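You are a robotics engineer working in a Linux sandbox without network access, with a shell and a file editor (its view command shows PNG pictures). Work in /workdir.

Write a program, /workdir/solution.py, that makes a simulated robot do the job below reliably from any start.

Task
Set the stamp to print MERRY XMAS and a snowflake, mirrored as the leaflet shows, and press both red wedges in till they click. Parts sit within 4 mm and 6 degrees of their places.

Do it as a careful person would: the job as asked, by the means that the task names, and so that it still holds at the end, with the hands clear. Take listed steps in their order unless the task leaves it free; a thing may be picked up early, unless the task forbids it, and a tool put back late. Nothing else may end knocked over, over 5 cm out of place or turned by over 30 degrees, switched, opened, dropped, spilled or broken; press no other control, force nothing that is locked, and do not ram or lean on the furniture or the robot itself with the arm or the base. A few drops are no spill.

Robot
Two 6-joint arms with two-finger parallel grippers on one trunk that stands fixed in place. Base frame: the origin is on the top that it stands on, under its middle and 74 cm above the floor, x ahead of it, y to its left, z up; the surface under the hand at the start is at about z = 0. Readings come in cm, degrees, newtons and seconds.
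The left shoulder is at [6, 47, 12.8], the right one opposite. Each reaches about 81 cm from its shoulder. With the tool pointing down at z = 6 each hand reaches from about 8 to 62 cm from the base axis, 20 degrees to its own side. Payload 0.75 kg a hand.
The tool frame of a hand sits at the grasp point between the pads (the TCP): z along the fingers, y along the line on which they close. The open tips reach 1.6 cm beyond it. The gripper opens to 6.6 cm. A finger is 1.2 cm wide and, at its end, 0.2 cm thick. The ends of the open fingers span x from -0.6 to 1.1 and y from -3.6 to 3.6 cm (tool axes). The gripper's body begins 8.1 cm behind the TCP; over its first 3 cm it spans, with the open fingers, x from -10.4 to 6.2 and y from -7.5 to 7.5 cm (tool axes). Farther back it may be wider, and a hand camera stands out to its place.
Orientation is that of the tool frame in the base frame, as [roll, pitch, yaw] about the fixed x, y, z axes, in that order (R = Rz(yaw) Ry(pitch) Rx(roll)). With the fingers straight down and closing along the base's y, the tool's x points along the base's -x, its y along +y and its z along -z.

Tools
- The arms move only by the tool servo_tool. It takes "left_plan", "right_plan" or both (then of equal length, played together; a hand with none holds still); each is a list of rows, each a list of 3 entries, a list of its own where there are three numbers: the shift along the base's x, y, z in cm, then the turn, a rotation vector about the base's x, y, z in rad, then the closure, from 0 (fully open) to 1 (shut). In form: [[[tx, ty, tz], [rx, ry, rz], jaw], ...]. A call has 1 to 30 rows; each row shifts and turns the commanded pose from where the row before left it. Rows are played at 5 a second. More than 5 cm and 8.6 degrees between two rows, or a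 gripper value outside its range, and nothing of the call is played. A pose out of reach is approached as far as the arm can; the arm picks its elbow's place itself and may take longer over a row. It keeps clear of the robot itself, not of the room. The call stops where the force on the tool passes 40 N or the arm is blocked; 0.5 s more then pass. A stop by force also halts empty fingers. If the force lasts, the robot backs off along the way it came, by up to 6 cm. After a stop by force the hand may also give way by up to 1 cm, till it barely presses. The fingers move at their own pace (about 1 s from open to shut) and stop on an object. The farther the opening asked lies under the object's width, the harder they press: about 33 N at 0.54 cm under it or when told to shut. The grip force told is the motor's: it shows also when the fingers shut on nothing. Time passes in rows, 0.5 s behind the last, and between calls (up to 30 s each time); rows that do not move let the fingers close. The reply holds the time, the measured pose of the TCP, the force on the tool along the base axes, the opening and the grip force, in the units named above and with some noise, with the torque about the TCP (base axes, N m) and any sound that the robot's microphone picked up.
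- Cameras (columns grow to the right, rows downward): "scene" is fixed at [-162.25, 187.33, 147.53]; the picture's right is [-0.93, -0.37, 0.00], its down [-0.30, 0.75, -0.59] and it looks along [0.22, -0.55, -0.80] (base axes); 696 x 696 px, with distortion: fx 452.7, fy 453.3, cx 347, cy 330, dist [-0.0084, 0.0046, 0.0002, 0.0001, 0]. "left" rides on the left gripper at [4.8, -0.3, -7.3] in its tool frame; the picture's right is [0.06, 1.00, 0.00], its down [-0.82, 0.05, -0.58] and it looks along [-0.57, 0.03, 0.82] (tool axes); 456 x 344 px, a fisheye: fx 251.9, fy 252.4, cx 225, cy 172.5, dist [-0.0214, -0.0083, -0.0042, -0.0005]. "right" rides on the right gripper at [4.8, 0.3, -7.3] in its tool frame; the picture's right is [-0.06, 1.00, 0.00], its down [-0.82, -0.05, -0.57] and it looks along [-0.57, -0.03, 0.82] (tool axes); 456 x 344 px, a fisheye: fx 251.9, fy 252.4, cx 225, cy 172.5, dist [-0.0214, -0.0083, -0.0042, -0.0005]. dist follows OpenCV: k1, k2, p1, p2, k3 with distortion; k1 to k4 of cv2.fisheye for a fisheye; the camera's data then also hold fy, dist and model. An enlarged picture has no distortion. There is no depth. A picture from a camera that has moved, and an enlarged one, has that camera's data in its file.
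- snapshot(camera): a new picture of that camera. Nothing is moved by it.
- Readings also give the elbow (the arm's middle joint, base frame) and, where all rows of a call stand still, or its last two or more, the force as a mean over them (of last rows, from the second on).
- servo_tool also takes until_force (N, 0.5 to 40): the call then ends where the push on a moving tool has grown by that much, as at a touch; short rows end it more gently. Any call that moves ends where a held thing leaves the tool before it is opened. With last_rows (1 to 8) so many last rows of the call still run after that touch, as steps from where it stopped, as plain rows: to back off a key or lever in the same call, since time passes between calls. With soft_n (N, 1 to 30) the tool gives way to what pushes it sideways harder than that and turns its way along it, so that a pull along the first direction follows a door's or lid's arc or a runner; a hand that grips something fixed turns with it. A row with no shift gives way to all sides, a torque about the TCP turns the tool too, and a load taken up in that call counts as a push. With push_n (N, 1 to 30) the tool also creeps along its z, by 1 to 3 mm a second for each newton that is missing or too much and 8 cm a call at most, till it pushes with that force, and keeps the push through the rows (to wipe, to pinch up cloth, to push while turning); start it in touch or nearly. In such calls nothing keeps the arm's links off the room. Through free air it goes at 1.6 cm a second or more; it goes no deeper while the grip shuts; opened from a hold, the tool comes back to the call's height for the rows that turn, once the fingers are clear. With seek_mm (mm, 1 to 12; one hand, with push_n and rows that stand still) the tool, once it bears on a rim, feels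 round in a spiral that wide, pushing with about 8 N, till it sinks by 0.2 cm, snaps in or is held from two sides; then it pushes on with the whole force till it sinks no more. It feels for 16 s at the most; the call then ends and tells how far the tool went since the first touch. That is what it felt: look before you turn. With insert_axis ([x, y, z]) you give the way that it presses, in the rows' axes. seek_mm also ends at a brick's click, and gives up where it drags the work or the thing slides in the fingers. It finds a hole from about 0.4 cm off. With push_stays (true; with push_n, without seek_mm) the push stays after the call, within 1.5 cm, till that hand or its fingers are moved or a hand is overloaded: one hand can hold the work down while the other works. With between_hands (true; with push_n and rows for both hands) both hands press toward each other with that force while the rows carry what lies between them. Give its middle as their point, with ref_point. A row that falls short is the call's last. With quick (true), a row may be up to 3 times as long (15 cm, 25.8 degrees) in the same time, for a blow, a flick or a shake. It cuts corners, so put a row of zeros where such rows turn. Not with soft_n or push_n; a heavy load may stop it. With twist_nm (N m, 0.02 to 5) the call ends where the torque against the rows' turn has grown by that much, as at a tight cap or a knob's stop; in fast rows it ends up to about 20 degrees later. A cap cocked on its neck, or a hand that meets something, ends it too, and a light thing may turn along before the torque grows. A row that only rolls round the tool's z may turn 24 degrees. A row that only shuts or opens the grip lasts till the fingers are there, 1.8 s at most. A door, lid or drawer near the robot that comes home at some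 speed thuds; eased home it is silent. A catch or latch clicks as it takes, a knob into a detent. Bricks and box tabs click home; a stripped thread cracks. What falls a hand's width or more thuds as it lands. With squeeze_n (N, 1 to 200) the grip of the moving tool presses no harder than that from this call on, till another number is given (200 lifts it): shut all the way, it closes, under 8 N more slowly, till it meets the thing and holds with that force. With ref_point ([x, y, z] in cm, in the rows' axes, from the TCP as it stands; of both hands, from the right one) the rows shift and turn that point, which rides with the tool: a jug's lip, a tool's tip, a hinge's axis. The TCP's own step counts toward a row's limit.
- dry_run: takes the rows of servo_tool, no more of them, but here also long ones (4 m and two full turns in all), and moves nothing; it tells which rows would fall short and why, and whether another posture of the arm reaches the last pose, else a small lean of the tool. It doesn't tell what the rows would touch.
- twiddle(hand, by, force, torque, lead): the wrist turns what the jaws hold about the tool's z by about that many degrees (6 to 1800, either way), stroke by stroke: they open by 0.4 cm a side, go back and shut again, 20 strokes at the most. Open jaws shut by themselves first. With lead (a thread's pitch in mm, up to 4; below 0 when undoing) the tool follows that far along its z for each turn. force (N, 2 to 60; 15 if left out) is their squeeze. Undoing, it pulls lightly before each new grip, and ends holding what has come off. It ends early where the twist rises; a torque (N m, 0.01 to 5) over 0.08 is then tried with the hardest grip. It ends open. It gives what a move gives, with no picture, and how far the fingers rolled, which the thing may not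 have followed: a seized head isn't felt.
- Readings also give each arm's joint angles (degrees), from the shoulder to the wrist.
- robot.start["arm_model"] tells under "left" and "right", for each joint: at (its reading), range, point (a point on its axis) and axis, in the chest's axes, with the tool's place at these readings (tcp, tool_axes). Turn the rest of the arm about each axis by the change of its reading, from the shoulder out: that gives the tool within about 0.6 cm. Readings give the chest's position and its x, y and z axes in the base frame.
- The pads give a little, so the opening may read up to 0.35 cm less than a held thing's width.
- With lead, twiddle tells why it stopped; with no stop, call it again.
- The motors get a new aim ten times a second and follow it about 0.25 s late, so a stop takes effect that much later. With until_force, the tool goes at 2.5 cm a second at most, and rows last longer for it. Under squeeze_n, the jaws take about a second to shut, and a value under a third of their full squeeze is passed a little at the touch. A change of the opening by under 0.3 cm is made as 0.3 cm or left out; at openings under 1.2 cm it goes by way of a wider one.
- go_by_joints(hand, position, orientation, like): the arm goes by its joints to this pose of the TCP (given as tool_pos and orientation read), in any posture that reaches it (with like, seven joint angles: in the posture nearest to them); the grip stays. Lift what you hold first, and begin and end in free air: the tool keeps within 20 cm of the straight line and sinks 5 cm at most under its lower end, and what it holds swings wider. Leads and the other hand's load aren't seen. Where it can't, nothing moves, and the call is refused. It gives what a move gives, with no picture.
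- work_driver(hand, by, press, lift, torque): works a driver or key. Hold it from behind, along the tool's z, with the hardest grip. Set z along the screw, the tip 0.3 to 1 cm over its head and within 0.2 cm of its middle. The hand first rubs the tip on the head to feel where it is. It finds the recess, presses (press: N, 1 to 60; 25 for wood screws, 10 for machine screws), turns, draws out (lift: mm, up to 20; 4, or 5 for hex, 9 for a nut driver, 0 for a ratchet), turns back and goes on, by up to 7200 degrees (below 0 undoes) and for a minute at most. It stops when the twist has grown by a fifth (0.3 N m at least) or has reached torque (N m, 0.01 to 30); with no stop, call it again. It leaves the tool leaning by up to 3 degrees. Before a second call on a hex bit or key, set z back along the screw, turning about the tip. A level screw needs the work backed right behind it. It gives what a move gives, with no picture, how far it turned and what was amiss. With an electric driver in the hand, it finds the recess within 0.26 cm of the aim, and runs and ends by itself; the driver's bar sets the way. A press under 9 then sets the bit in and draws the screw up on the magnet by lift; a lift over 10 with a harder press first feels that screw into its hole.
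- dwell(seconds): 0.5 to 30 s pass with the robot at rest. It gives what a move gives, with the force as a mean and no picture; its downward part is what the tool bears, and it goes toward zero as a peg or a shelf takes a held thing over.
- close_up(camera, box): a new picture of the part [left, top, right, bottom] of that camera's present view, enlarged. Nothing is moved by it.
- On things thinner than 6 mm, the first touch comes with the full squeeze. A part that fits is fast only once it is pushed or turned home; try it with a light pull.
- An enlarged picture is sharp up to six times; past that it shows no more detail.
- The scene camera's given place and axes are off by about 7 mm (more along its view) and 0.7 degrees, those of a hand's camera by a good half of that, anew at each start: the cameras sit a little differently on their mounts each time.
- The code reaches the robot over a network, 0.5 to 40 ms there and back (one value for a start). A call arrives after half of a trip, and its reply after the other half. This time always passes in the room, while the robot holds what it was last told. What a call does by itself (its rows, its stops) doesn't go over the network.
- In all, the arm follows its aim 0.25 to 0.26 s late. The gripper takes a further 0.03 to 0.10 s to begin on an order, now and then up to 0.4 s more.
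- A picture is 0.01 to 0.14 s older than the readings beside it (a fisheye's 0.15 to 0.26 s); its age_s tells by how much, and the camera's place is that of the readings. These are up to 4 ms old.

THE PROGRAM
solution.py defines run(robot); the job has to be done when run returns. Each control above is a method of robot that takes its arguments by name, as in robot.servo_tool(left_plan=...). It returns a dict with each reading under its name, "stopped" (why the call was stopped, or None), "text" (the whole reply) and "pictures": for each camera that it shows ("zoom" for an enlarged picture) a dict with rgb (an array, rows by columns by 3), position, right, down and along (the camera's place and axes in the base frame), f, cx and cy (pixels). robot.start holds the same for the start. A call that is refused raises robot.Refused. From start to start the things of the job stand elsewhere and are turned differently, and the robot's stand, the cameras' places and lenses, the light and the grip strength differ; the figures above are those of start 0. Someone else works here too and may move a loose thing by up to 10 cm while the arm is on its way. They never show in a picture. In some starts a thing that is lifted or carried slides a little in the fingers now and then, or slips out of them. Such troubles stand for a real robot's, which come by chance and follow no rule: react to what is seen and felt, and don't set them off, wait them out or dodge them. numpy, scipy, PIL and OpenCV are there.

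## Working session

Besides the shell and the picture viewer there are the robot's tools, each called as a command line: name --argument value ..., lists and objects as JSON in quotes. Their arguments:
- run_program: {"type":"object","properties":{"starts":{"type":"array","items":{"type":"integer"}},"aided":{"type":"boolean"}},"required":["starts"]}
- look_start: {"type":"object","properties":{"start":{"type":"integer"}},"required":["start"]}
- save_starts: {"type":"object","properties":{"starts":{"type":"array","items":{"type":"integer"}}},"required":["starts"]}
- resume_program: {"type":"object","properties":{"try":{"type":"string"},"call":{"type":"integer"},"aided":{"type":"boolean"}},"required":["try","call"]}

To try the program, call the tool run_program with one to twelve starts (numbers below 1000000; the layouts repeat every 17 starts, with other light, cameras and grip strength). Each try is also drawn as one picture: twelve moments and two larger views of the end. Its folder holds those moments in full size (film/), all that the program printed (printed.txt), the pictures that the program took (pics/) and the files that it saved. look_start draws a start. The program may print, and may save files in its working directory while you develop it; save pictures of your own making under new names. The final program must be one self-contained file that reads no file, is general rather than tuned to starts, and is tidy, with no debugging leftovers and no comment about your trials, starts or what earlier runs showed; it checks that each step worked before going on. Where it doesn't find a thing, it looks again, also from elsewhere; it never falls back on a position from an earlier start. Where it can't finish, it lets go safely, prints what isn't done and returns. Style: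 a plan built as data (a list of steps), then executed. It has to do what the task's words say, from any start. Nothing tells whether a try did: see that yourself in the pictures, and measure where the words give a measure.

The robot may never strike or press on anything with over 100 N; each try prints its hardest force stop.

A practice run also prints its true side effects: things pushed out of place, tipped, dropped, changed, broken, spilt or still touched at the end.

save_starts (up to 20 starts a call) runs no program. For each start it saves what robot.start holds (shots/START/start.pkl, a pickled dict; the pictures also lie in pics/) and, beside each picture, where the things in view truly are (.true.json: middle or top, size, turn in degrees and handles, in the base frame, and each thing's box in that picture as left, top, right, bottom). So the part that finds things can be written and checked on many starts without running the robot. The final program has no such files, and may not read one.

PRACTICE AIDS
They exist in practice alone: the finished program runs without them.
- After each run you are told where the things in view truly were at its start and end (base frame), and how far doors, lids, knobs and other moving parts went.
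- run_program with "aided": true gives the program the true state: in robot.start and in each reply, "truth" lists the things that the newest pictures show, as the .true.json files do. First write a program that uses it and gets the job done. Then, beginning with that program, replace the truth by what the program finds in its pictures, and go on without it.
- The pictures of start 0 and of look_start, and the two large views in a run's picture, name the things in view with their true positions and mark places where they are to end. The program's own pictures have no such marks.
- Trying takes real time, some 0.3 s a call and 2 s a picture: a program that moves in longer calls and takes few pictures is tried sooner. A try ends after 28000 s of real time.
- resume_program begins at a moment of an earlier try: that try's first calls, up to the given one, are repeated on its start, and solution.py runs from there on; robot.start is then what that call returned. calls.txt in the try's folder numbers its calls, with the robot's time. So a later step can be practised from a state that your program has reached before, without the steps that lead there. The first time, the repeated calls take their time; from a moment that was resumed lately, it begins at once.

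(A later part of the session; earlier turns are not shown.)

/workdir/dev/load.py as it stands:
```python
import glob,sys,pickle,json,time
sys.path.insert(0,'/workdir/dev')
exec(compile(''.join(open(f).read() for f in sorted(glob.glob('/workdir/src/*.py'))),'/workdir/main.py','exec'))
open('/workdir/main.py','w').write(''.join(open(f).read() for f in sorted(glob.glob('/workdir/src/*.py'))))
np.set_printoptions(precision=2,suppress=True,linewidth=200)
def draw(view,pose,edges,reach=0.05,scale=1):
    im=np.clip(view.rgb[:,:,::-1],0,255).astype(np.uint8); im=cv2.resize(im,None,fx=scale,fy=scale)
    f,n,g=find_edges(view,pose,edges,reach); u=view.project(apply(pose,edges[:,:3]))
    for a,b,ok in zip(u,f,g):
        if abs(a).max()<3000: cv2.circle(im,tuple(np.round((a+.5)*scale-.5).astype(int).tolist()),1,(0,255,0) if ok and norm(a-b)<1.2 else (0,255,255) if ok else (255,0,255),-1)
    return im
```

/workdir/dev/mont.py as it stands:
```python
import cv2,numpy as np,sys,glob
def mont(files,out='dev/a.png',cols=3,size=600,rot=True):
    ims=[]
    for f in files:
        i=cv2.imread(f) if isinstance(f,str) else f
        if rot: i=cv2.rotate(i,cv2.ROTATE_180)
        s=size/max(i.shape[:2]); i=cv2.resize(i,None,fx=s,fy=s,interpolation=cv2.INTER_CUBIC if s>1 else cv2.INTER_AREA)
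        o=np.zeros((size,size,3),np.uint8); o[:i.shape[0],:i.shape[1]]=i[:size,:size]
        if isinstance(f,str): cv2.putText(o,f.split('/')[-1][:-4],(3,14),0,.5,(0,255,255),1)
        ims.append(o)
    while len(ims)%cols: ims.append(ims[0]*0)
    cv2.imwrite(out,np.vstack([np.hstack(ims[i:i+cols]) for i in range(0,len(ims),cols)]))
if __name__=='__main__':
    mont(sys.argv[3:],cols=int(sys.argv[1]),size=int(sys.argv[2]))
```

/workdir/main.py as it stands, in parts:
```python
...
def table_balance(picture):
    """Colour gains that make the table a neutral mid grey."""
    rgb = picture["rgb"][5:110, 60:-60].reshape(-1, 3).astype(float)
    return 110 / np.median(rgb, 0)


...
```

View /workdir/start0/pics/000_right.png

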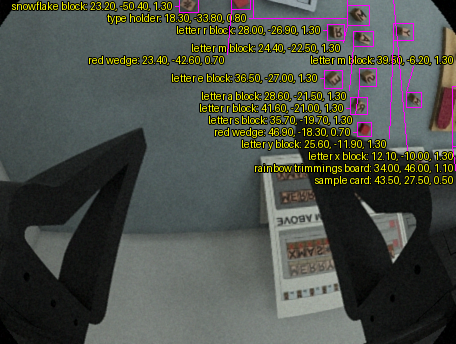

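View /workdir/dev/layouts.png

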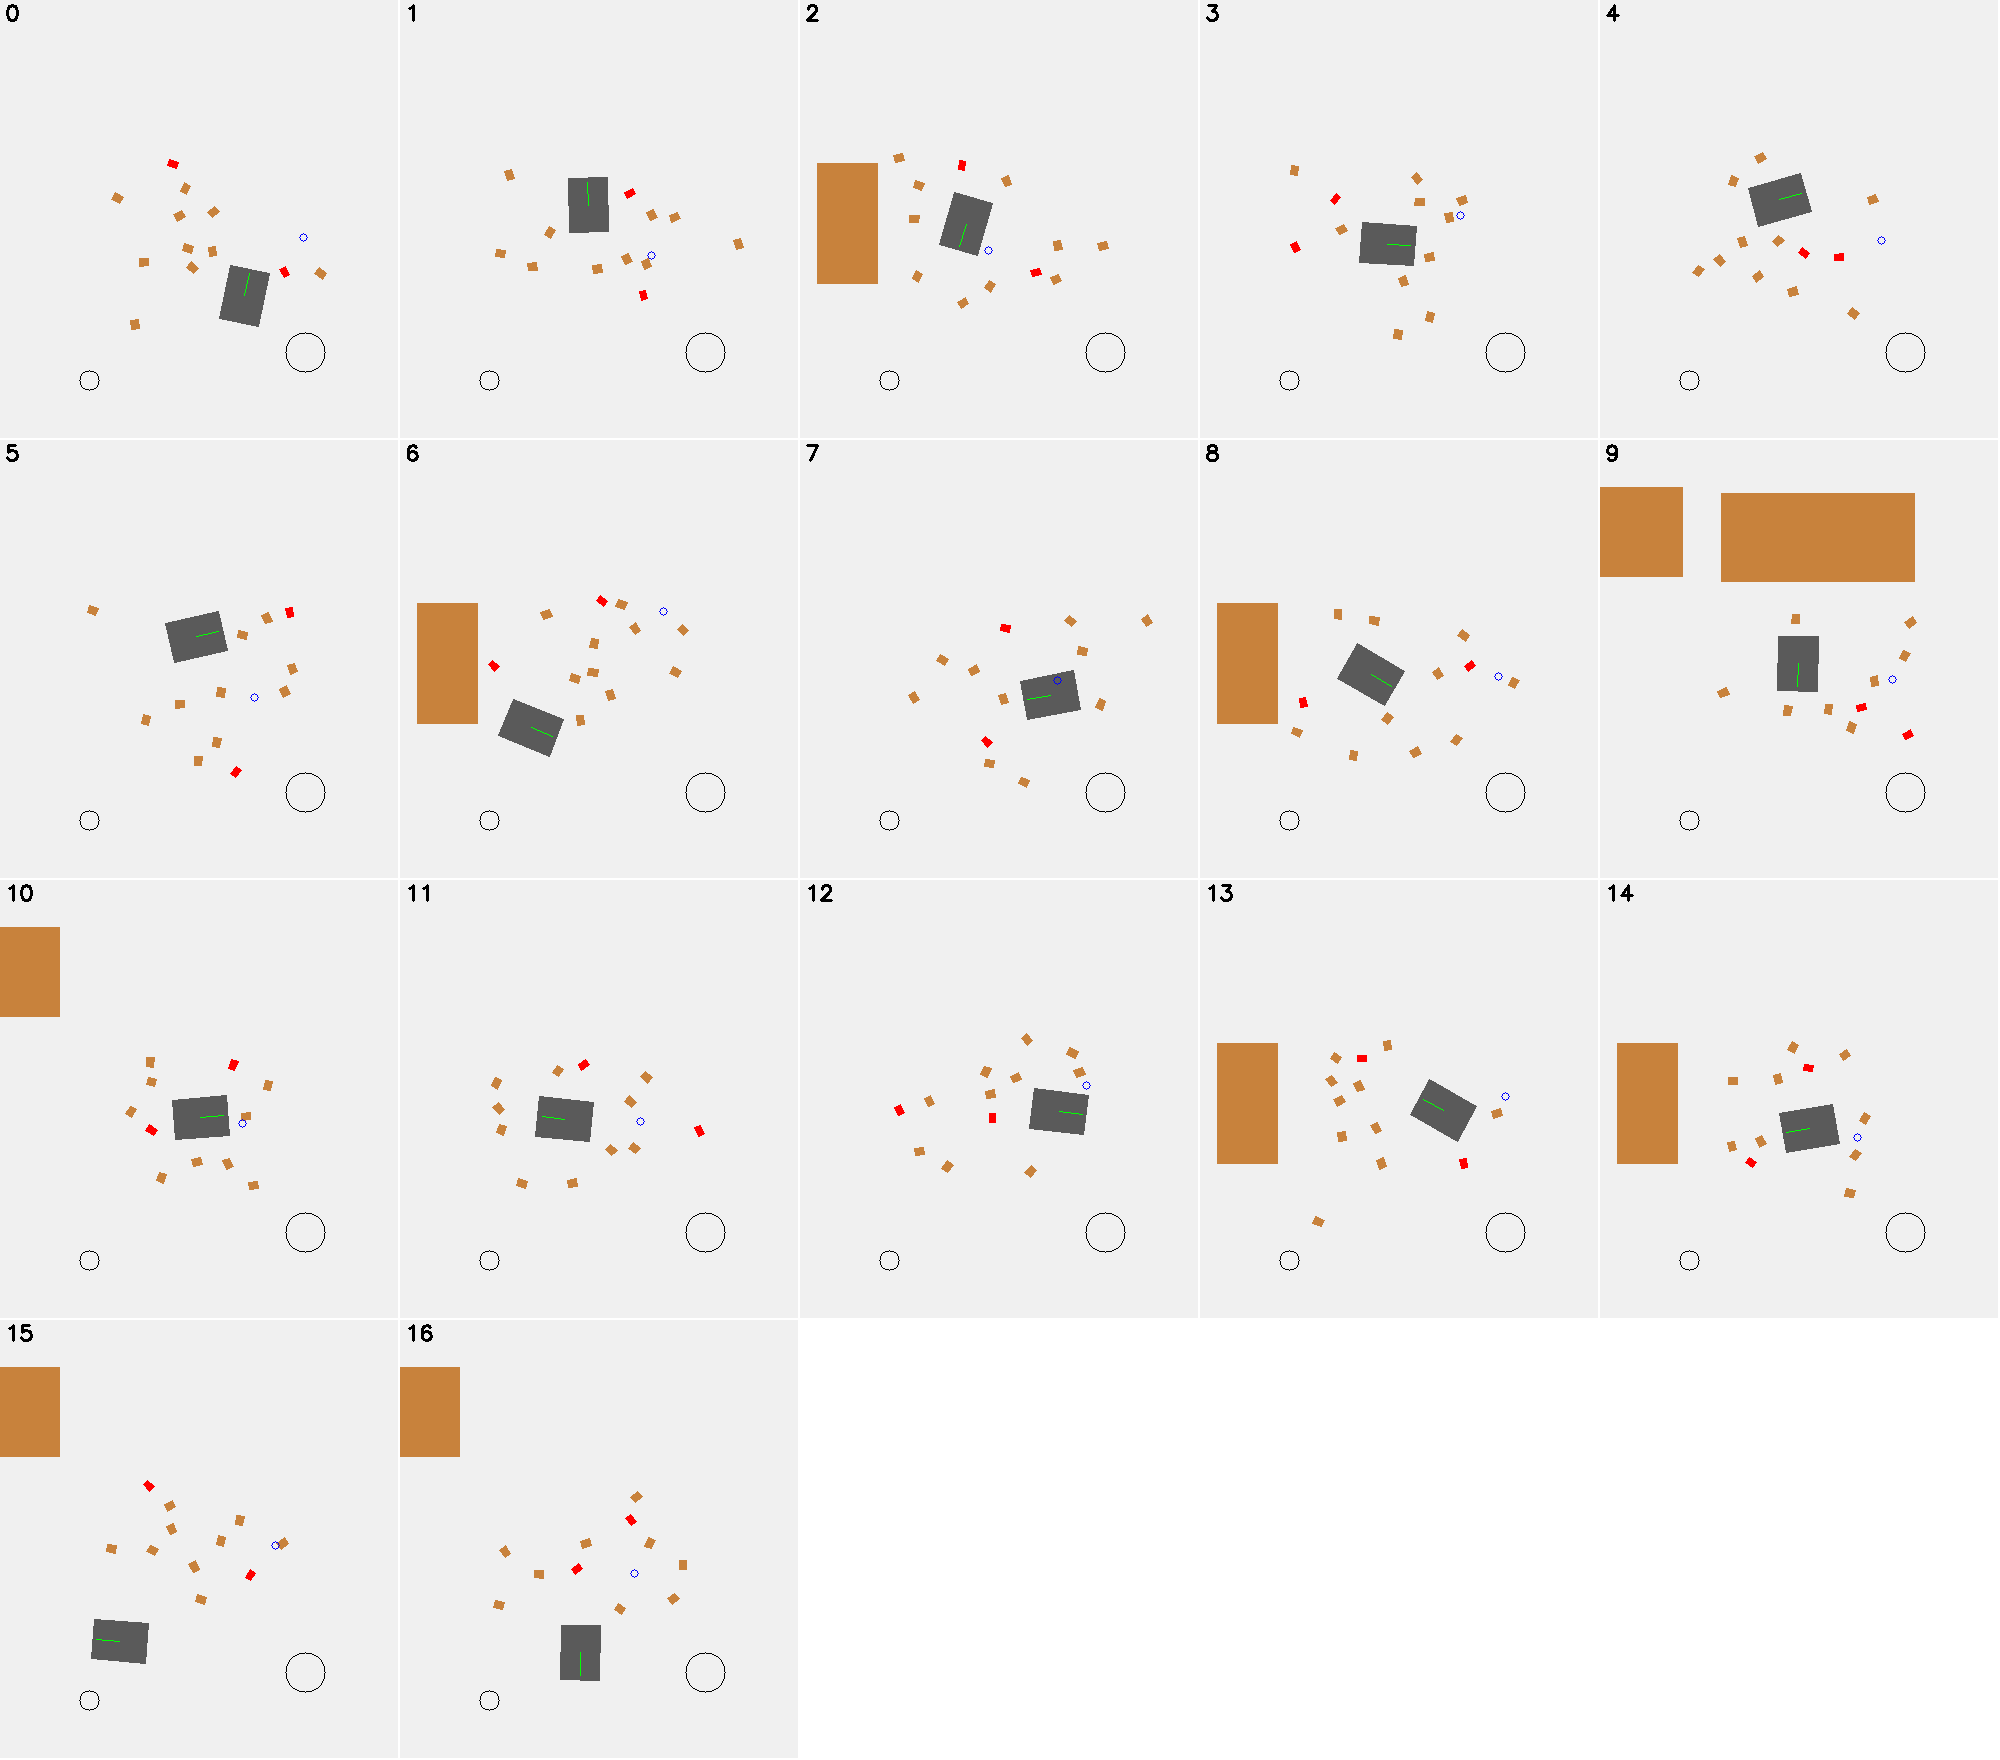

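```bash
cd /workdir; ls runs/00[3-7]*/pics | head -150 | tr '\n' ' '; cat dev/b1.py; cat dev/f1.py; cat dev/k3.py; cat runs/008_start10/solution.py | tail -40
```

```text
runs/003_start1/pics: 000_left.json 000_left.png 000_right.json 000_right.png 000_scene.json 000_scene.png 001_zoom.json 001_zoom.png 002_zoom.json 002_zoom.png 003_zoom.json 003_zoom.png 005_right.json 005_right.png 006_zoom.json 006_zoom.png 008_right.json 008_right.png 009_zoom.json 009_zoom.png  runs/004_start1/pics: 000_left.json 000_left.png 000_right.json 000_right.png 000_scene.json 000_scene.png 002_right.json 002_right.png 003_zoom.json 003_zoom.png 004_zoom.json 004_zoom.png 005_zoom.json 005_zoom.png 006_zoom.json 006_zoom.png 010_right.json 010_right.png 011_zoom.json 011_zoom.png 013_right.json 013_right.png 014_zoom.json 014_zoom.png 017_right.json 017_right.png 018_zoom.json 018_zoom.png 020_right.json 020_right.png  runs/005_start1/pics: 000_left.json 000_left.png 000_right.json 000_right.png 000_scene.json 000_scene.png 003_right.json 003_right.png 004_zoom.json 004_zoom.png 005_zoom.json 005_zoom.png 006_zoom.json 006_zoom.png 009_right.json 009_right.png 010_zoom.json 010_zoom.png 011_zoom.json 011_zoom.png 013_right.json 013_right.png 014_zoom.json 014_zoom.png 015_zoom.json 015_zoom.png 020_right.json 020_right.png 021_zoom.json 021_zoom.png 025_right.json 025_right.png 026_zoom.json 026_zoom.png 029_zoom.json 029_zoom.png  runs/006_start1/pics: 000_left.json 000_left.png 000_right.json 000_right.png 000_scene.json 000_scene.png 003_right.json 003_right.png 004_zoom.json 004_zoom.png 008_right.json 008_right.png 009_zoom.json 009_zoom.png 012_right.json 012_right.png 013_zoom.json 013_zoom.png 017_right.json 017_right.png 018_zoom.json 018_zoom.png 021_right.json 021_right.png 022_zoom.json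 022_zoom.png 026_right.json 026_right.png 027_zoom.json 027_zoom.png 030_right.json 030_right.png 031_zoom.json 031_zoom.png 035_right.json 035_right.png 036_zoom.json 036_zoom.png 039_right.json 039_right.png 040_zoom.json 040_zoom.png 044_right.json 044_right.png 045_zoom.json 045_zoom.png 048_right.json 048_right.png 049_zoom.json 049_zoom.png 053_right.json 053_right.png 054_zoom.json 054_zoom.png 058_right.json 058_right.png 059_zoom.json import sys; sys.path.insert(0,'dev')
from kin import *
np.set_printoptions(precision=3,suppress=True,linewidth=200)
def flake(a,b1,l1,b2,l2,ang):
    S=[]
    for k in range(6):
        t=np.pi/2+k*np.pi/3; d=lambda t:np.array([np.cos(t),np.sin(t)])
        S.append([0*d(t),a*d(t)])
        for b,l in((b1,l1),(b2,l2)):
            for s in(1,-1): S.append([b*d(t),b*d(t)+l*d(t+s*ang)])
    return np.array(S)
def pl(*lines): return np.array([[l[i],l[i+1]] for l in lines for i in range(len(l)-1)],float)
FN={'Y':(lambda a,b,c:pl([(-a,b),(0,c),(a,b)],[(0,c),(0,-b)]),[.5,.72,0]),
 'A':(lambda a,b,c:pl([(-a,-b),(0,b),(a,-b)],[(-a*(b-c)/2/b,c),(a*(b-c)/2/b,c)]),[.5,.72,-.22]),
 'M':(lambda a,b,c:pl([(-a,-b),(-a,b),(0,c),(a,b),(a,-b)]),[.52,.72,-.15]),
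 'X':(lambda a,b:pl([(-a,-b),(a,b)],[(-a,b),(a,-b)]),[.46,.72]),
 'E':(lambda a,b,c,d:pl([(-a,b),(d,b),(d,-b),(-a,-b)],[(d,0),(c,0)]),[.42,.72,-.28,.42]),
 'R':(lambda a,b,c,d,e,f,g,h,i:pl([(a,-b),(a,b),(c,b),(d,e),(d,f),(c,g),(a,g)],[(h,g),(i,-b)]),[.42,.72,-.2,-.42,.5,.2,0,-.05,-.45]),
 'S':(lambda a,b,c,d,e,f,g:pl([(-a,d),(-c,b),(c,b),(a,d),(a,e),(f,g),(-f,-g),(-a,-e),(-a,-d),(-c,-b),(c,-b),(a,-d)]),[.42,.72,.2,.52,.3,.25,.13]),
 '*':(flake,[.64,.25,.17,.44,.17,.8])}
def sdf(S,p):
    a=S[:,0];d=S[:,1]-a; t=np.clip(((p[:,None]-a)*d).sum(2)/(d*d).sum(1),0,1); v=p[:,None]-a-t[...,None]*d
    return np.linalg.norm(v,axis=2).min(1)
def outline(S,w,step=0.07):
    P=[];N=[]
    for a,b in S:
        L=np.linalg.norm(b-a); d=(b-a)/L; n=np.array([-d[1],d[0]])
        for t in np.arange(step/2,L,step):
            for s in(1,-1): P.append(a+t*d+s*w*n); N.append(s*n)
        for c,s in((a,-1),(b,1)):
            for t in np.radians([-60,-20,20,60]): m=s*d*np.cos(t)+n*np.sin(t); P.append(c+w*m); N.append(m)
    P=np.array(P);N=np.array(N); k=sdf(S,P+0.05*N)>w+0.045
    return P[k],N[k]
def boxsil(h,r,c,n=10):
    P=[];D=[];hi=h-r
    for a in range(3):
        b,e=(a+1)%3,(a+2)%3
        for sb in(1,-1):
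            for se in(1,-1):
                if (sb*c[b]>hi[b])==(se*c[e]>hi[e]): continue
                p=np.zeros((n,3)); p[:,a]=np.linspace(-.85,.85,n)*hi[a]; p[:,b]=sb*hi[b]; p[:,e]=se*hi[e]
                d=np.eye(3)[a]; m=np.cross(d,p[0]-c); m/=np.linalg.norm(m); m*=np.sign(m@p[0])
                P.append(p+r*m); D.append(np.tile(d,(n,1)))
    return np.vstack(P),np.vstack(D)
st=pickle.load(open('shots/1/start.pkl','rb'))
import json
TH=json.load(open('shots/1/pics/000_right.true.json'))['things']
B=sorted([t for t in TH if 'block' in t['name']],key=lambda t:t['centre'][1])
Z=pics('006_start1','zoom')[:16]; V=[(Z[i],B[i//2]) for i in range(16)]; Z7=pics('007_start1','zoom'); V+=[(Z7[-2],B[8]),(Z7[-1],B[8])]
out=[];Ms=[]
for (p,r),t in V:
    L='*' if 'snow' in t['name'] else t['name'][7].upper()
    O=T(Rot.from_euler('z',t['yaw'],degrees=True).as_matrix(),t['centre'][:2]+[0]); M=inv(camT(p))@O
    S=FN[L][0](*FN[L][1]); w=.05 if L=='*' else .135
    best=None
    X,Y=np.meshgrid(np.arange(-.75,.75,.025),np.arange(.95,-.95,-.025)); tp=(sdf(S,np.c_[X.ravel(),Y.ravel()])>w).reshape(X.shape).astype(np.float32)
    for dz in np.arange(-1,1.1,.33):
        M1=M@T(p=(0,0,dz)); im=rectify(p,M1,-3,3,-3,3,2.45,40).astype(np.float32); sc=cv2.matchTemplate(im[...,0]-im[...,2],tp,cv2.TM_CCOEFF)
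        _,m,_,l=cv2.minMaxLoc(sc); m=cv2.matchTemplate(im[...,0]-im[...,2],tp,cv2.TM_CCOEFF_NORMED)[l[1],l[0]]
        if best is None or m>best[0]: best=(m,M1@T(p=(-3+l[0]/40+.75,3-l[1]/40-.95,0)))
    Ms.append([p,r,L,best[1],O])
gn='hx hy hb r px py zp w wf'.split(); g=np.array([.8,1,2.3,.07,.75,.95,2.35,.135,.055])
LP={k:np.array(v[1],float) for k,v in FN.items()}
def boxpts(g,c):
    P,D=boxsil(np.array([g[0],g[1],g[2]/2]),g[3],c-[0,0,g[2]/2]); P=P+[0,0,g[2]/2]
    k=P[:,2]<g[2]-0.15
    P2,D2=samples(rect(-g[4],g[4],-g[5],g[5],g[6]),10)
    far=((c-P2)*np.where(abs(D2[:,:1])>.5,[0,1,0],[1,0,0])*np.sign(P2)).sum(1)<0
    return np.vstack([P[k],P2]),np.vstack([D[k],D2])
for it,rng in enumerate((14,8,5,4,3,3)):
    obs=[]
    for p,r,L,M,O in Ms:
        c=inv(M)[:3,3]; P,D=boxpts(g,c); u,n,ok,b=find_edges(p,M,P,D,rng,1.0)
        Q,N=outline(FN[L][0](*LP[L]),g[8] if L=='*' else g[7]); near=((c[:2]-Q)*N).sum(1)>0
        u2,n2,ok2,b2=find_edges(p,M,np.c_[Q,np.where(near,g[6],2.5)],np.c_[-N[:,1],N[:,0],0*N[:,0]],rng,4)
        obs.append((c,u,n,ok,rays(p,u2[ok2]),near[ok2]))
    def one(g,lp,M,k):
        p,r,L,_,O=Ms[k]; c,u,n,ok,ry,near=obs[k]
        P,_=boxpts(g,c)
        if len(P)!=len(u): P=np.resize(P,(len(u),3))
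        e=((proj(p,app(M,P))-u)*n).sum(1)[ok]
        I=inv(M); d=ry@I[:3,:3].T; X=I[:3,3]+d*((np.where(near,g[6],2.5)-I[2,3])/d[:,2])[:,None]
        return np.r_[e,(sdf(FN[L][0](*lp[L]),X[:,:2])-(g[8] if L=='*' else g[7]))*p['f']/np.linalg.norm(c)*.5]
    keys=list(LP); cut=np.cumsum([9]+[len(LP[k]) for k in keys])
    def res(v):
        lp={k:v[cut[i]:cut[i+1]] for i,k in enumerate(keys)}
        return np.concatenate([one(v[:9],lp,Ms[k][3]@expT(v[cut[-1]+6*k:][:6]),k) for k in range(len(Ms))]+[(v[:cut[-1]]-v0[:cut[-1]])*(300 if it<2 else 10),[3000*(v[0]-.8),3000*(v[1]-1)]])
    v0=np.r_[g,np.concatenate([LP[k] for k in keys]),np.zeros(6*len(Ms))]
    s=least_squares(res,v0,loss='soft_l1',f_scale=.5,max_nfev=6); v=s.x
    g=v[:9]; LP={k:v[cut[i]:cut[i+1]] for i,k in enumerate(keys)}
    for k in range(len(Ms)): Ms[k][3]=Ms[k][3]@expT(v[cut[-1]+6*k:][:6])
    print(dict(zip(gn,g.round(3).tolist())),np.median(abs(s.fun)).round(3),flush=True)
print(LP)
pickle.dump(Ms,open('dev/bM.pkl','wb'))
for p,r,L,M,O in Ms:
    im=rectify(p,M,-1.1,1.1,-1.25,1.25,2.5,130)[:,:,::-1].copy(); Q,N=outline(FN[L][0](*LP[L]),g[8] if L=='*' else g[7],.04)
    for q in Q: cv2.circle(im,(int((q[0]+1.1)*130),int((1.25-q[1])*130)),1,(0,255,0),-1)
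    out.append(im)
cv2.imwrite('dev/a.png',np.vstack([np.hstack(out[i:i+6]) for i in range(0,18,6)]))
from load import *
class R: pass
out=[]
for s in (10,14):
    r=R(); r.start=pickle.load(open(f'shots/{s}/start.pkl','rb')); a=Arm(r)
    D,X0,H=pickle.load(open(f'dev/k{s}.pkl','rb')); L=[e for e in pickle.load(open(f'runs/008_start{s}/log.pkl','rb')) if e[0]=='zoom']
    S=[]
    for d,e in zip(D,L): a.note(e[2]); S.append((a.joints,Fit(d[4],0,0,0)))
    for n in (1,3,6,9,26):
        a.offsets=np.zeros(6); a.mount=a.given_mount
        e=a.calibrate(S[:n]); P=np.array([(a.forward(q+a.offsets)@a.mount@f.pose)[:3,3] for q,f in S])
        print(n,np.degrees(a.offsets),a.mount[:3,3],np.degrees(move_of(inv(a.given_mount)@a.mount)[3:]),e.max().round(2),P.mean(0),P.std(0))
    # fingers: picture redrawn on the planes y=+-3.3
    for y in (3.3,-3.3):
        fr=inv(a.mount)@shift(0,y,-1.5)@turn('x',90)
        im,tk=a.wide.plan_view(fr,4.5,50); im=np.clip(im*2.2,0,255).astype(np.uint8)
        for v in range(-4,5):
            cv2.line(im,(int((v+4.5)*50),0),(int((v+4.5)*50),450),(0,255,0) if v==0 else (0,90,0)); 
            cv2.line(im,(0,int((v+1.5+4.5)*50)),(450,int((v+1.5+4.5)*50)),(0,255,0) if v==0 else (0,90,0))
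        out.append(im)
cv2.imwrite('dev/a.png',np.hstack(out))
from load import *
from kin import Kin,qread,toolT,pics
from scipy.optimize import least_squares
for run,s in (('008_start10',10),('008_start14',14)):
    st=pickle.load(open(f'shots/{s}/start.pkl','rb')); K=Kin(st)
    D,X0,H=pickle.load(open(f'dev/k{s}.pkl','rb'))
    Z=pics(run,'zoom')
    A=np.vstack([np.c_[toolT(r)[:3,:3],np.eye(3)] for p,r in Z]); b=np.concatenate([p['position']-np.array(r['right_tool_pos']) for p,r in Z])
    x=np.linalg.lstsq(A,b,rcond=None)[0]; print('cam = tool + R a + b',x,np.std(A@x-b))
    X0[:3,3]=x[:3]+[0,0,0]
    Q=np.array([K.ik(toolT(r),qread(r)) for p,r in Z]); print('q ik - q read',np.degrees(np.std(Q-[qread(r) for p,r in Z],0)))
    def grav(q):
        M,J,ax,pt=K.fk(q,True); 
        cs=[(pt[1]+pt[2])/2,(pt[2]+pt[4])/2,pt[5]]; ms=[.8,.7,.9]; first=[1,2,4]
        return np.array([sum(m*np.cross(c-pt[j],[0,0,-9.8])@ax[j]/100 for c,m,f in zip(cs,ms,first) if f>=j) for j in range(6)])
    G=np.array([grav(q) for q in Q])
    for mode in (0,1):
        def tools(v): return [K.fk(q+v[:6]+mode*g*np.r_[0,v[15:17],0,v[17],0]) for q,g in zip(Q,G)]
        def res(v):
            Hh=H@on_table(v[12],v[13],v[14]); r=[]
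            for Tt,d in zip(tools(v),D):
                e=gap_between(Tt@X0@small_move(v[6:12])@d[4],Hh); r.append(e*[1,1,1,30,30,30])
            return np.r_[np.concatenate(r),v[12:14]*3,v[14]*.3,v[15:]*1]
        so=least_squares(res,np.zeros(18)); v=so.x
        print(s,mode,'dq',np.degrees(v[:6]),'mount',v[6:9],np.degrees(v[9:12]),'H',v[12:15],'sag',np.degrees(v[15:]),'rms',so.fun[:6*len(D)].reshape(-1,6).std(0)/[1,1,1,.52,.52,.52])
    Hh=H@on_table(v[12],v[13],v[14])
    E=np.array([np.degrees(K.ik(Hh@inv(d[4])@inv(X0@small_move(v[6:12])),q)-q-v[:6]-g*np.r_[0,v[15:17],0,v[17],0]) for d,q,g in zip(D,Q,G)])
    lag=np.degrees([d[3] for d in D]); lag-=lag.mean(0)
    print('joint resid std',E.std(0),'corr with lag',[round(np.corrcoef(E[:,j],lag[:,j])[0,1],2) for j in range(6)],'lag std',lag.std(0),'G',G.mean(0),G.std(0))
    if s==10: print(np.c_[E,lag][:14])
        s.p=np.array(p,float); s.R=R
        q,Q=pose(s.r)
        print('go',np.round(s.p,2),'err',np.round(q-s.p,2),np.round(np.degrees((Q*R.inv()).as_rotvec()),1),s.r['stopped'],'F',s.r['right_ft_force'],'w',s.r['right_grip_width'],s.r['right_grasp_force'],'t',s.r['time_s'])
        s.log.append(('go',s.p,R.as_matrix(),{k:v for k,v in s.r.items() if k!='pictures'}))
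    def snap(s):
        z=s.robot.snapshot(camera='right'); s.pic=z['pictures']['right']; s.log.append(('snap',z,{k:v for k,v in s.r.items() if k!='pictures'})); return s.pic
    def zoom(s,box):
        z=s.robot.close_up(camera='right',box=[float(np.clip(b,0,m)) for b,m in zip(box,(456,344,456,344))]); s.log.append(('zoom',z,{k:v for k,v in s.r.items() if k!='pictures'},box)); print(z['text']); return z['pictures']['zoom']
    def zoom_at(s,P,h):
        u=project(s.pic,P)[0]; return s.zoom([u[0]-h,u[1]-h,u[0]+h,u[1]+h])
    def look(s,P,dist,yaw,pitch):
        R=ori(yaw,pitch)
        cam=R.apply([4.8,0.3,-7.3]); al=R.apply([-0.57,-0.03,0.82]); dn=R.apply([-0.82,-0.05,-0.57])
        ray=al*np.cos(0.25)-dn*np.sin(0.25)
        s.go(np.array(P)-ray*dist-cam,R)
    def save(s): pickle.dump(s.log,open('log.pkl','wb'))
def run(robot):
    a=A(robot)
    rng=np.random.default_rng(1)
    t=[t for t in robot.start['truth'] if 'holder' in t['name']][0]
    H=np.array(t['centre'])+[0,0,.8]
    if a.r['left_tool_pos'][1]<20: robot.servo_tool(left_plan=[[[0,3,0.3],[0,0,0],0]]*14)
    a.go([28,-30,25],ori(0,0))
    n=0; cur=0
    while n<26:
        p=np.array([rng.uniform(12,42),rng.uniform(-52,-2),rng.uniform(7,28)])
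        if np.hypot(p[0]-6,p[1]+47)<18 or np.hypot(*p[:2])<22: continue
        az=np.degrees(np.arctan2(p[1]+47,p[0]-6))
        d=H-p; yaw=np.degrees(np.arctan2(d[1],d[0]))+rng.uniform(-30,30)+rng.choice([0,180]); yaw=(yaw-az+180)%360-180
        if abs(yaw)>150: continue
        yaw+=az; pitch=rng.uniform(-20,20); R=ori(yaw,pitch)
        c=p+R.apply([4.8,.3,-7.3]); v=R.inv().apply(H-c); v/=np.linalg.norm(v)
        if not(v@[-.57,-.03,.82]>.8 and -.45<v@[-.82,-.05,-.57]<-.15) or np.linalg.norm(H-c)>36: continue
        if (p+R.apply([-10.4,0,-10]))[0]>50: continue
        p0=a.p.copy()
        a.go((p0+p)/2+[0,0,4],ori((cur+yaw)/2,0)); a.go(p,R); a.go(p); cur=yaw
        a.pic=dict(robot.start['pictures']['right']); q,Q=pose(a.r)
        a.pic.update(position=q+Q.apply([4.8,.3,-7.3]),right=Q.apply([-.06,1,0]),down=Q.apply([-.82,-.05,-.57]),along=Q.apply([-.57,-.03,.82]))
        a.zoom_at(H,min(110,2300/np.linalg.norm(H-c))); n+=1
    a.save()
```

```bash
cd /workdir; python3 dev/mont.py 4 450 runs/004_start1/pics/00[3-6]_zoom.png runs/005_start1/pics/*_zoom.png; cat shots/1/pics/000_right.true.json | head -c 2500; cat shots/1/pics/000_scene.true.json | python3 -c "
import json,sys
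for t in json.load(sys.stdin)['things']: print(t)" | cut -c1-260
```

```text
{"time_s": 0.0, "things": [{"name": "type holder", "centre": [38.0, -21.6, 0.8], "size": [11.8, 8.6, 1.6], "yaw": 1.0, "tilt": 0, "foot_top_z": [0.0, 1.6], "box": [304, 93, 377, 176]}, {"name": "letter m block", "centre": [24.6, -9.4, 1.3], "size": [1.6, 2.0, 2.5], "yaw": -174.0, "tilt": 0, "foot_top_z": [0.0, 2.5], "box": [410, 52, 434, 73]}, {"name": "letter e block", "centre": [32.1, -13.2, 1.3], "size": [1.6, 2.0, 2.5], "yaw": -124.0, "tilt": 0, "foot_top_z": [0.0, 2.5], "box": [385, 94, 406, 118]}, {"name": "letter r block", "centre": [27.5, -2.5, 1.3], "size": [1.6, 2.0, 2.5], "yaw": -5.0, "tilt": 0, "foot_top_z": [0.0, 2.5], "box": [436, 79, 456, 98]}, {"name": "letter r block", "centre": [24.1, -23.6, 1.3], "size": [1.6, 2.0, 2.5], "yaw": -174.0, "tilt": 0, "foot_top_z": [0.0, 2.5], "box": [326, 32, 351, 50]}, {"name": "letter y block", "centre": [29.5, -54.3, 1.3], "size": [1.6, 2.0, 2.5], "yaw": 107.0, "tilt": 0, "foot_top_z": [0.0, 2.5], "box": [94, 76, 118, 98]}, {"name": "letter x block", "centre": [26.3, -30.0, 1.3], "size": [1.6, 2.0, 2.5], "yaw": -68.0, "tilt": 0, "foot_top_z": [0.0, 2.5], "box": [278, 42, 300, 64]}, {"name": "letter m block", "centre": [25.2, -34.2, 1.3], "size": [1.6, 2.0, 2.5], "yaw": -68.0, "tilt": 0, "foot_top_z": [0.0, 2.5], "box": [244, 33, 264, 53]}, {"name": "letter a block", "centre": [35.4, -40.4, 1.3], "size": [1.6, 2.0, 2.5], "yaw": -159.0, "tilt": 0, "foot_top_z": [0.0, 2.5], "box": [196, 111, 217, 132]}, {"name": "letter s block", "centre": [44.5, -4.5, 1.3], "size": [1.6, 2.0, 2.5], "yaw": -74.0, "tilt": 0, "foot_top_z": [0.0, 2.5]}, {"name": "snowflake block", "centre": [35.9, -35.4, 1.3], "size": [1.6, 2.0, 2.5], "yaw": -66.0, "tilt": 0, "foot_top_z":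 [0.0, 2.5], "box": [237, 113, 254, 135]}, {"name": "red wedge", "centre": [40.6, -30.6, 0.7], "size": [1.4, 2.0, 2.0], "yaw": 28.0, "tilt": 90, "foot_top_z": [0.0, 1.4], "box": [270, 143, 288, 165]}, {"name": "red wedge", "centre": [18.4, -33.6, 0.7], "size": [1.4, 2.0, 2.0], "yaw": 105.0, "tilt": 90, "foot_top_z": [0.0, 1.4], "box": [246, -20, 268, 0]}, {"name": "thick rainbow tag", "centre": [40.5, 49.3, 2.3], "size": [5.8, 10.6, 0.2], "yaw": -90.0, "tilt": 0, "foot_top_z": [2.2, 2.4]}, {"name": "rainbow trimmings board", "centre": [34.0, 46.0, 1.1], "size": [13.0, 26.0, 2.2], "yaw": -90.0, "tilt": 0, "foot_top_z": [0.0, 2.2]}, {"name": "sample card", "centre": [43.5, 27.5, 0.5], "size": [16.0, 12.4, 1.0], "yaw": -90.0, "tilt": 0, "foot_top_z": [0.0, 1.1], {'name': 'type holder', 'centre': [38.0, -21.6, 0.8], 'size': [11.8, 8.6, 1.6], 'yaw': 1.0, 'tilt': 0, 'foot_top_z': [0.0, 1.6], 'box': [191, 97, 214, 110]}
{'name': 'letter m block', 'centre': [24.6, -9.4, 1.3], 'size': [1.6, 2.0, 2.5], 'yaw': -174.0, 'tilt': 0, 'foot_top_z': [0.0, 2.5]}
{'name': 'letter e block', 'centre': [32.1, -13.2, 1.3], 'size': [1.6, 2.0, 2.5], 'yaw': -124.0, 'tilt': 0, 'foot_top_z': [0.0, 2.5]}
{'name': 'letter r block', 'centre': [27.5, -2.5, 1.3], 'size': [1.6, 2.0, 2.5], 'yaw': -5.0, 'tilt': 0, 'foot_top_z': [0.0, 2.5]}
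{'name': 'letter r block', 'centre': [24.1, -23.6, 1.3], 'size': [1.6, 2.0, 2.5], 'yaw': -174.0, 'tilt': 0, 'foot_top_z': [0.0, 2.5]}
{'name': 'letter y block', 'centre': [29.5, -54.3, 1.3], 'size': [1.6, 2.0, 2.5], 'yaw': 107.0, 'tilt': 0, 'foot_top_z': [0.0, 2.5]}
{'name': 'letter x block', 'centre': [26.3, -30.0, 1.3], 'size': [1.6, 2.0, 2.5], 'yaw': -68.0, 'tilt': 0, 'foot_top_z': [0.0, 2.5]}
{'name': 'letter m block', 'centre': [25.2, -34.2, 1.3], 'size': [1.6, 2.0, 2.5], 'yaw': -68.0, 'tilt': 0, 'foot_top_z': [0.0, 2.5]}
{'name': 'letter a block', 'centre': [35.4, -40.4, 1.3], 'size': [1.6, 2.0, 2.5], 'yaw': -159.0, 'tilt': 0, 'foot_top_z': [0.0, 2.5]}
{'name': 'letter s block', 'centre': [44.5, -4.5, 1.3], 'size': [1.6, 2.0, 2.5], 'yaw': -74.0, 'tilt': 0, 'foot_top_z': [0.0, 2.5]}
{'name': 'snowflake block', 'centre': [35.9, -35.4, 1.3], 'size': [1.6, 2.0, 2.5], 'yaw': -66.0, 'tilt': 0, 'foot_top_z': [0.0, 2.5]}
{'name': 'red wedge', 'centre': [40.6, -30.6, 0.7], 'size': [1.4, 2.0, 2.0], 'yaw': 28.0, 'tilt': 90, 'foot_top_z': [0.0, 1.4]}
{'name': 'red wedge', 'centre': [18.4, -33.6, 0.7], 'size': [1.4, 2.0, 2.0], 'yaw': 105.0, 'tilt': 90, 'foot_top_z': [0.0, 1.4]}
{'name': 'thick rainbow tag', 'centre': [40.5, 49.3, 2.3], 'size': [5.8, 10.6, 0.2], 'yaw': -90.0, 'tilt': 0, 'foot_top_z': [2.2, 2.4], 'box': [111, 157, 130, 167]}
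{'name': 'rainbow trimmings board', 'centre': [34.0, 46.0, 1.1], 'size': [13.0, 26.0, 2.2], 'yaw': -90.0, 'tilt': 0, 'foot_top_z': [0.0, 2.2], 'box': [108, 150, 157, 178]}
{'name': 'sample card', 'centre': [43.5, 27.5, 0.5], 'size': [16.0, 12.4, 1.0], 'yaw': -90.0, 'tilt': 0, 'foot_top_z': [0.0, 1.1], 'box': [126, 133, 155, 153]}
```

View /workdir/dev/a.png

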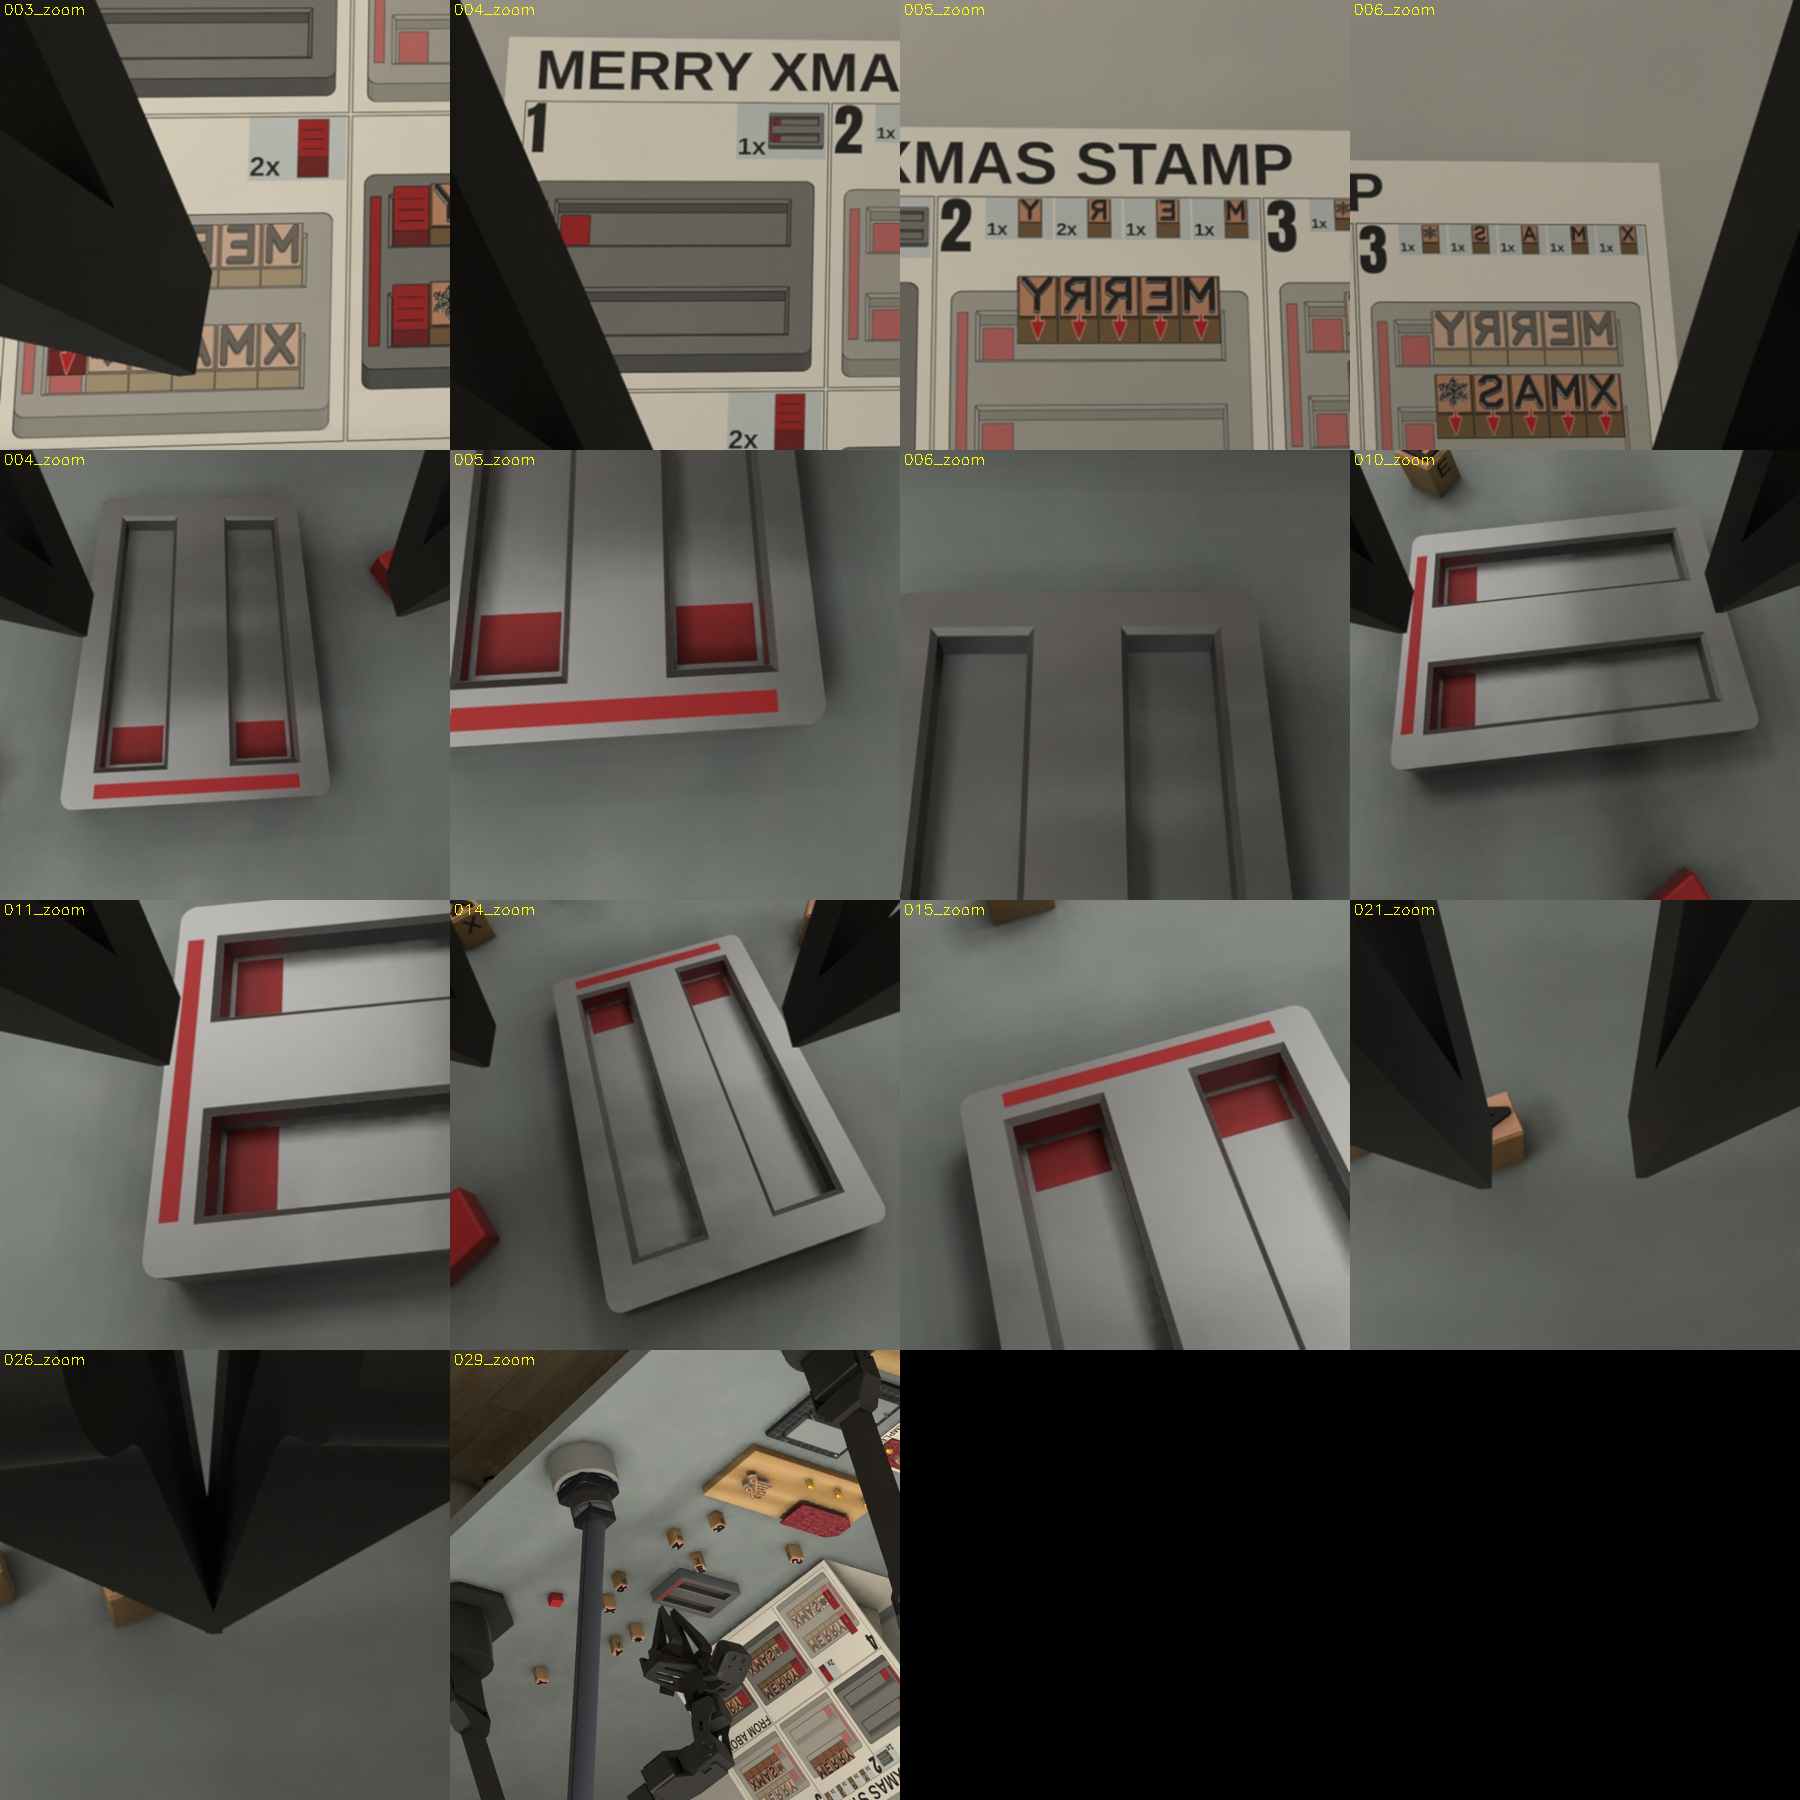

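```bash
cd /workdir; cat dev/k2.py; python3 - <<'E'
import sys; sys.path.insert(0,'dev')
from load import *
ims=[]
for s in range(17):
    st=pickle.load(open(f'shots/{s}/start.pkl','rb')); p=st['pictures']['right']; b=table_balance(p)
    print(s,st['right_tool_pos'],st['left_tool_pos'],b)
    ims.append(np.clip(p['rgb']*b,0,255).astype(np.uint8)[:,:,::-1])
ims+= [ims[0]*0]*3
cv2.imwrite('dev/a.png',np.vstack([np.hstack(ims[i:i+4]) for i in range(0,20,4)]))
E
```

```text
from load import *
from kin import Kin,qread,toolT,pics
from scipy.optimize import least_squares
from mont import mont
ims=[]
for run,s in (('008_start10',10),('008_start14',14)):
    st=pickle.load(open(f'shots/{s}/start.pkl','rb')); K=Kin(st); bal=table_balance(st['pictures']['right'])
    t=[t for t in json.load(open(f'shots/{s}/pics/000_right.true.json'))['things'] if 'holder' in t['name']][0]
    H=on_table(*t['centre'][:2],t['yaw']); D=[]
    L=pickle.load(open(f'runs/{run}/log.pkl','rb')); X0=None; Xs=[]
    for i,e in enumerate(L):
        if e[0]=='zoom': Xs.append(move_of(inv(toolT(e[2]))@View(e[1]['pictures']['zoom'],bal).read_pose))
    X0=small_move(np.mean(Xs,0)); print('mount std',np.std(Xs,0)*[1,1,1,57,57,57])
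    for i,e in enumerate(L):
        if e[0]!='zoom': continue
        v=View(e[1]['pictures']['zoom'],bal); M=inv(v.read_pose)@H; best=None
        im,tk=v.plan_view(M@shift(0,0,1.6),10,10); n,lab,stt,cen=cv2.connectedComponentsWithStats(is_red(im).astype(np.uint8))
        k=[j for j in range(1,n) if stt[j,3]>50 and stt[j,2]<20]
        if not k: print('no bar'); continue
        c=cen[k[0]]/10-10; M=M@shift(c[0]+5.45,c[1],0)
        for dy in(-4,0,4):
          for dz in (-1,0,1):
            f=fit_pose(v,M@shift(-5.45,0,dz)@turn('z',dy)@shift(5.45,0,0),holder_edges,[2,2,2,.1,.1,.1],(.4,.25,.12,.06))
            if best is None or f.support>best.support: best=f
        if len(ims)<8 and best.support<.75: ims.append(draw(v,best.pose,holder_edges(inv(best.pose)[:3,3])))
        q=K.ik(v.read_pose@inv(X0),qread(e[2])); qc=K.ik(pose_of(L[i-1][2],L[i-1][1]),q)
        D.append((q,H@inv(best.pose),best.support,q-qc,best.pose,np.r_[e[2]['right_ft_force'],e[2]['right_moment']]))
    print(np.array([d[2] for d in D]))
    pickle.dump((D,X0,H),open(f'dev/k{s}.pkl','wb'))
mont(ims,cols=4,size=456,rot=False)
0 [30.99, -46.55, 33.53] [39.41, 46.84, 20.16] [1.24 1.09 1.09]
1 [27.15, -35.28, 24.72] [39.48, 47.12, 23.88] [0.89 0.87 0.92]
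2 [28.05, -21.67, 32.72] [28.69, 1.12, 20.86] [0.75 0.73 0.73]
3 [35.69, -37.39, 30.83] [39.42, 46.89, 20.18] [1.02 1.   1.06]
4 [30.42, -41.83, 32.42] [39.43, 46.98, 20.17] [1.03 0.97 1.02]
5 [26.65, -35.98, 27.0] [39.56, 47.12, 26.35] [0.92 0.94 1.  ]
6 [45.33, -38.04, 21.09] [28.74, 0.07, 20.83] [1.24 1.15 1.15]
7 [30.38, -36.69, 29.95] [39.63, 47.13, 29.35] [1.1  0.97 0.89]
8 [31.18, -45.52, 25.31] [28.71, -0.02, 20.84] [1.18 1.15 1.15]
9 [30.59, -44.15, 30.03] [39.69, 46.94, 29.43] [0.92 0.88 0.87]
10 [29.65, -33.31, 27.01] [39.55, 47.11, 26.36] [1.13 1.05 1.02]
11 [30.17, -32.94, 24.89] [39.54, 47.17, 24.3] [1.08 1.02 0.98]
12 [38.04, -43.03, 28.98] [39.61, 46.82, 28.24] [1.13 1.05 1.06]
13 [35.53, -47.05, 25.34] [28.83, -1.18, 20.45] [0.96 0.89 0.86]
14 [26.63, -36.64, 27.22] [28.7, -0.03, 20.87] [0.88 0.83 0.78]
15 [33.6, -40.53, 25.1] [39.57, 46.87, 24.49] [0.75 0.71 0.69]
16 [27.44, -31.63, 33.83] [39.47, 47.02, 20.22] [1.11 1.01 1.04]
```

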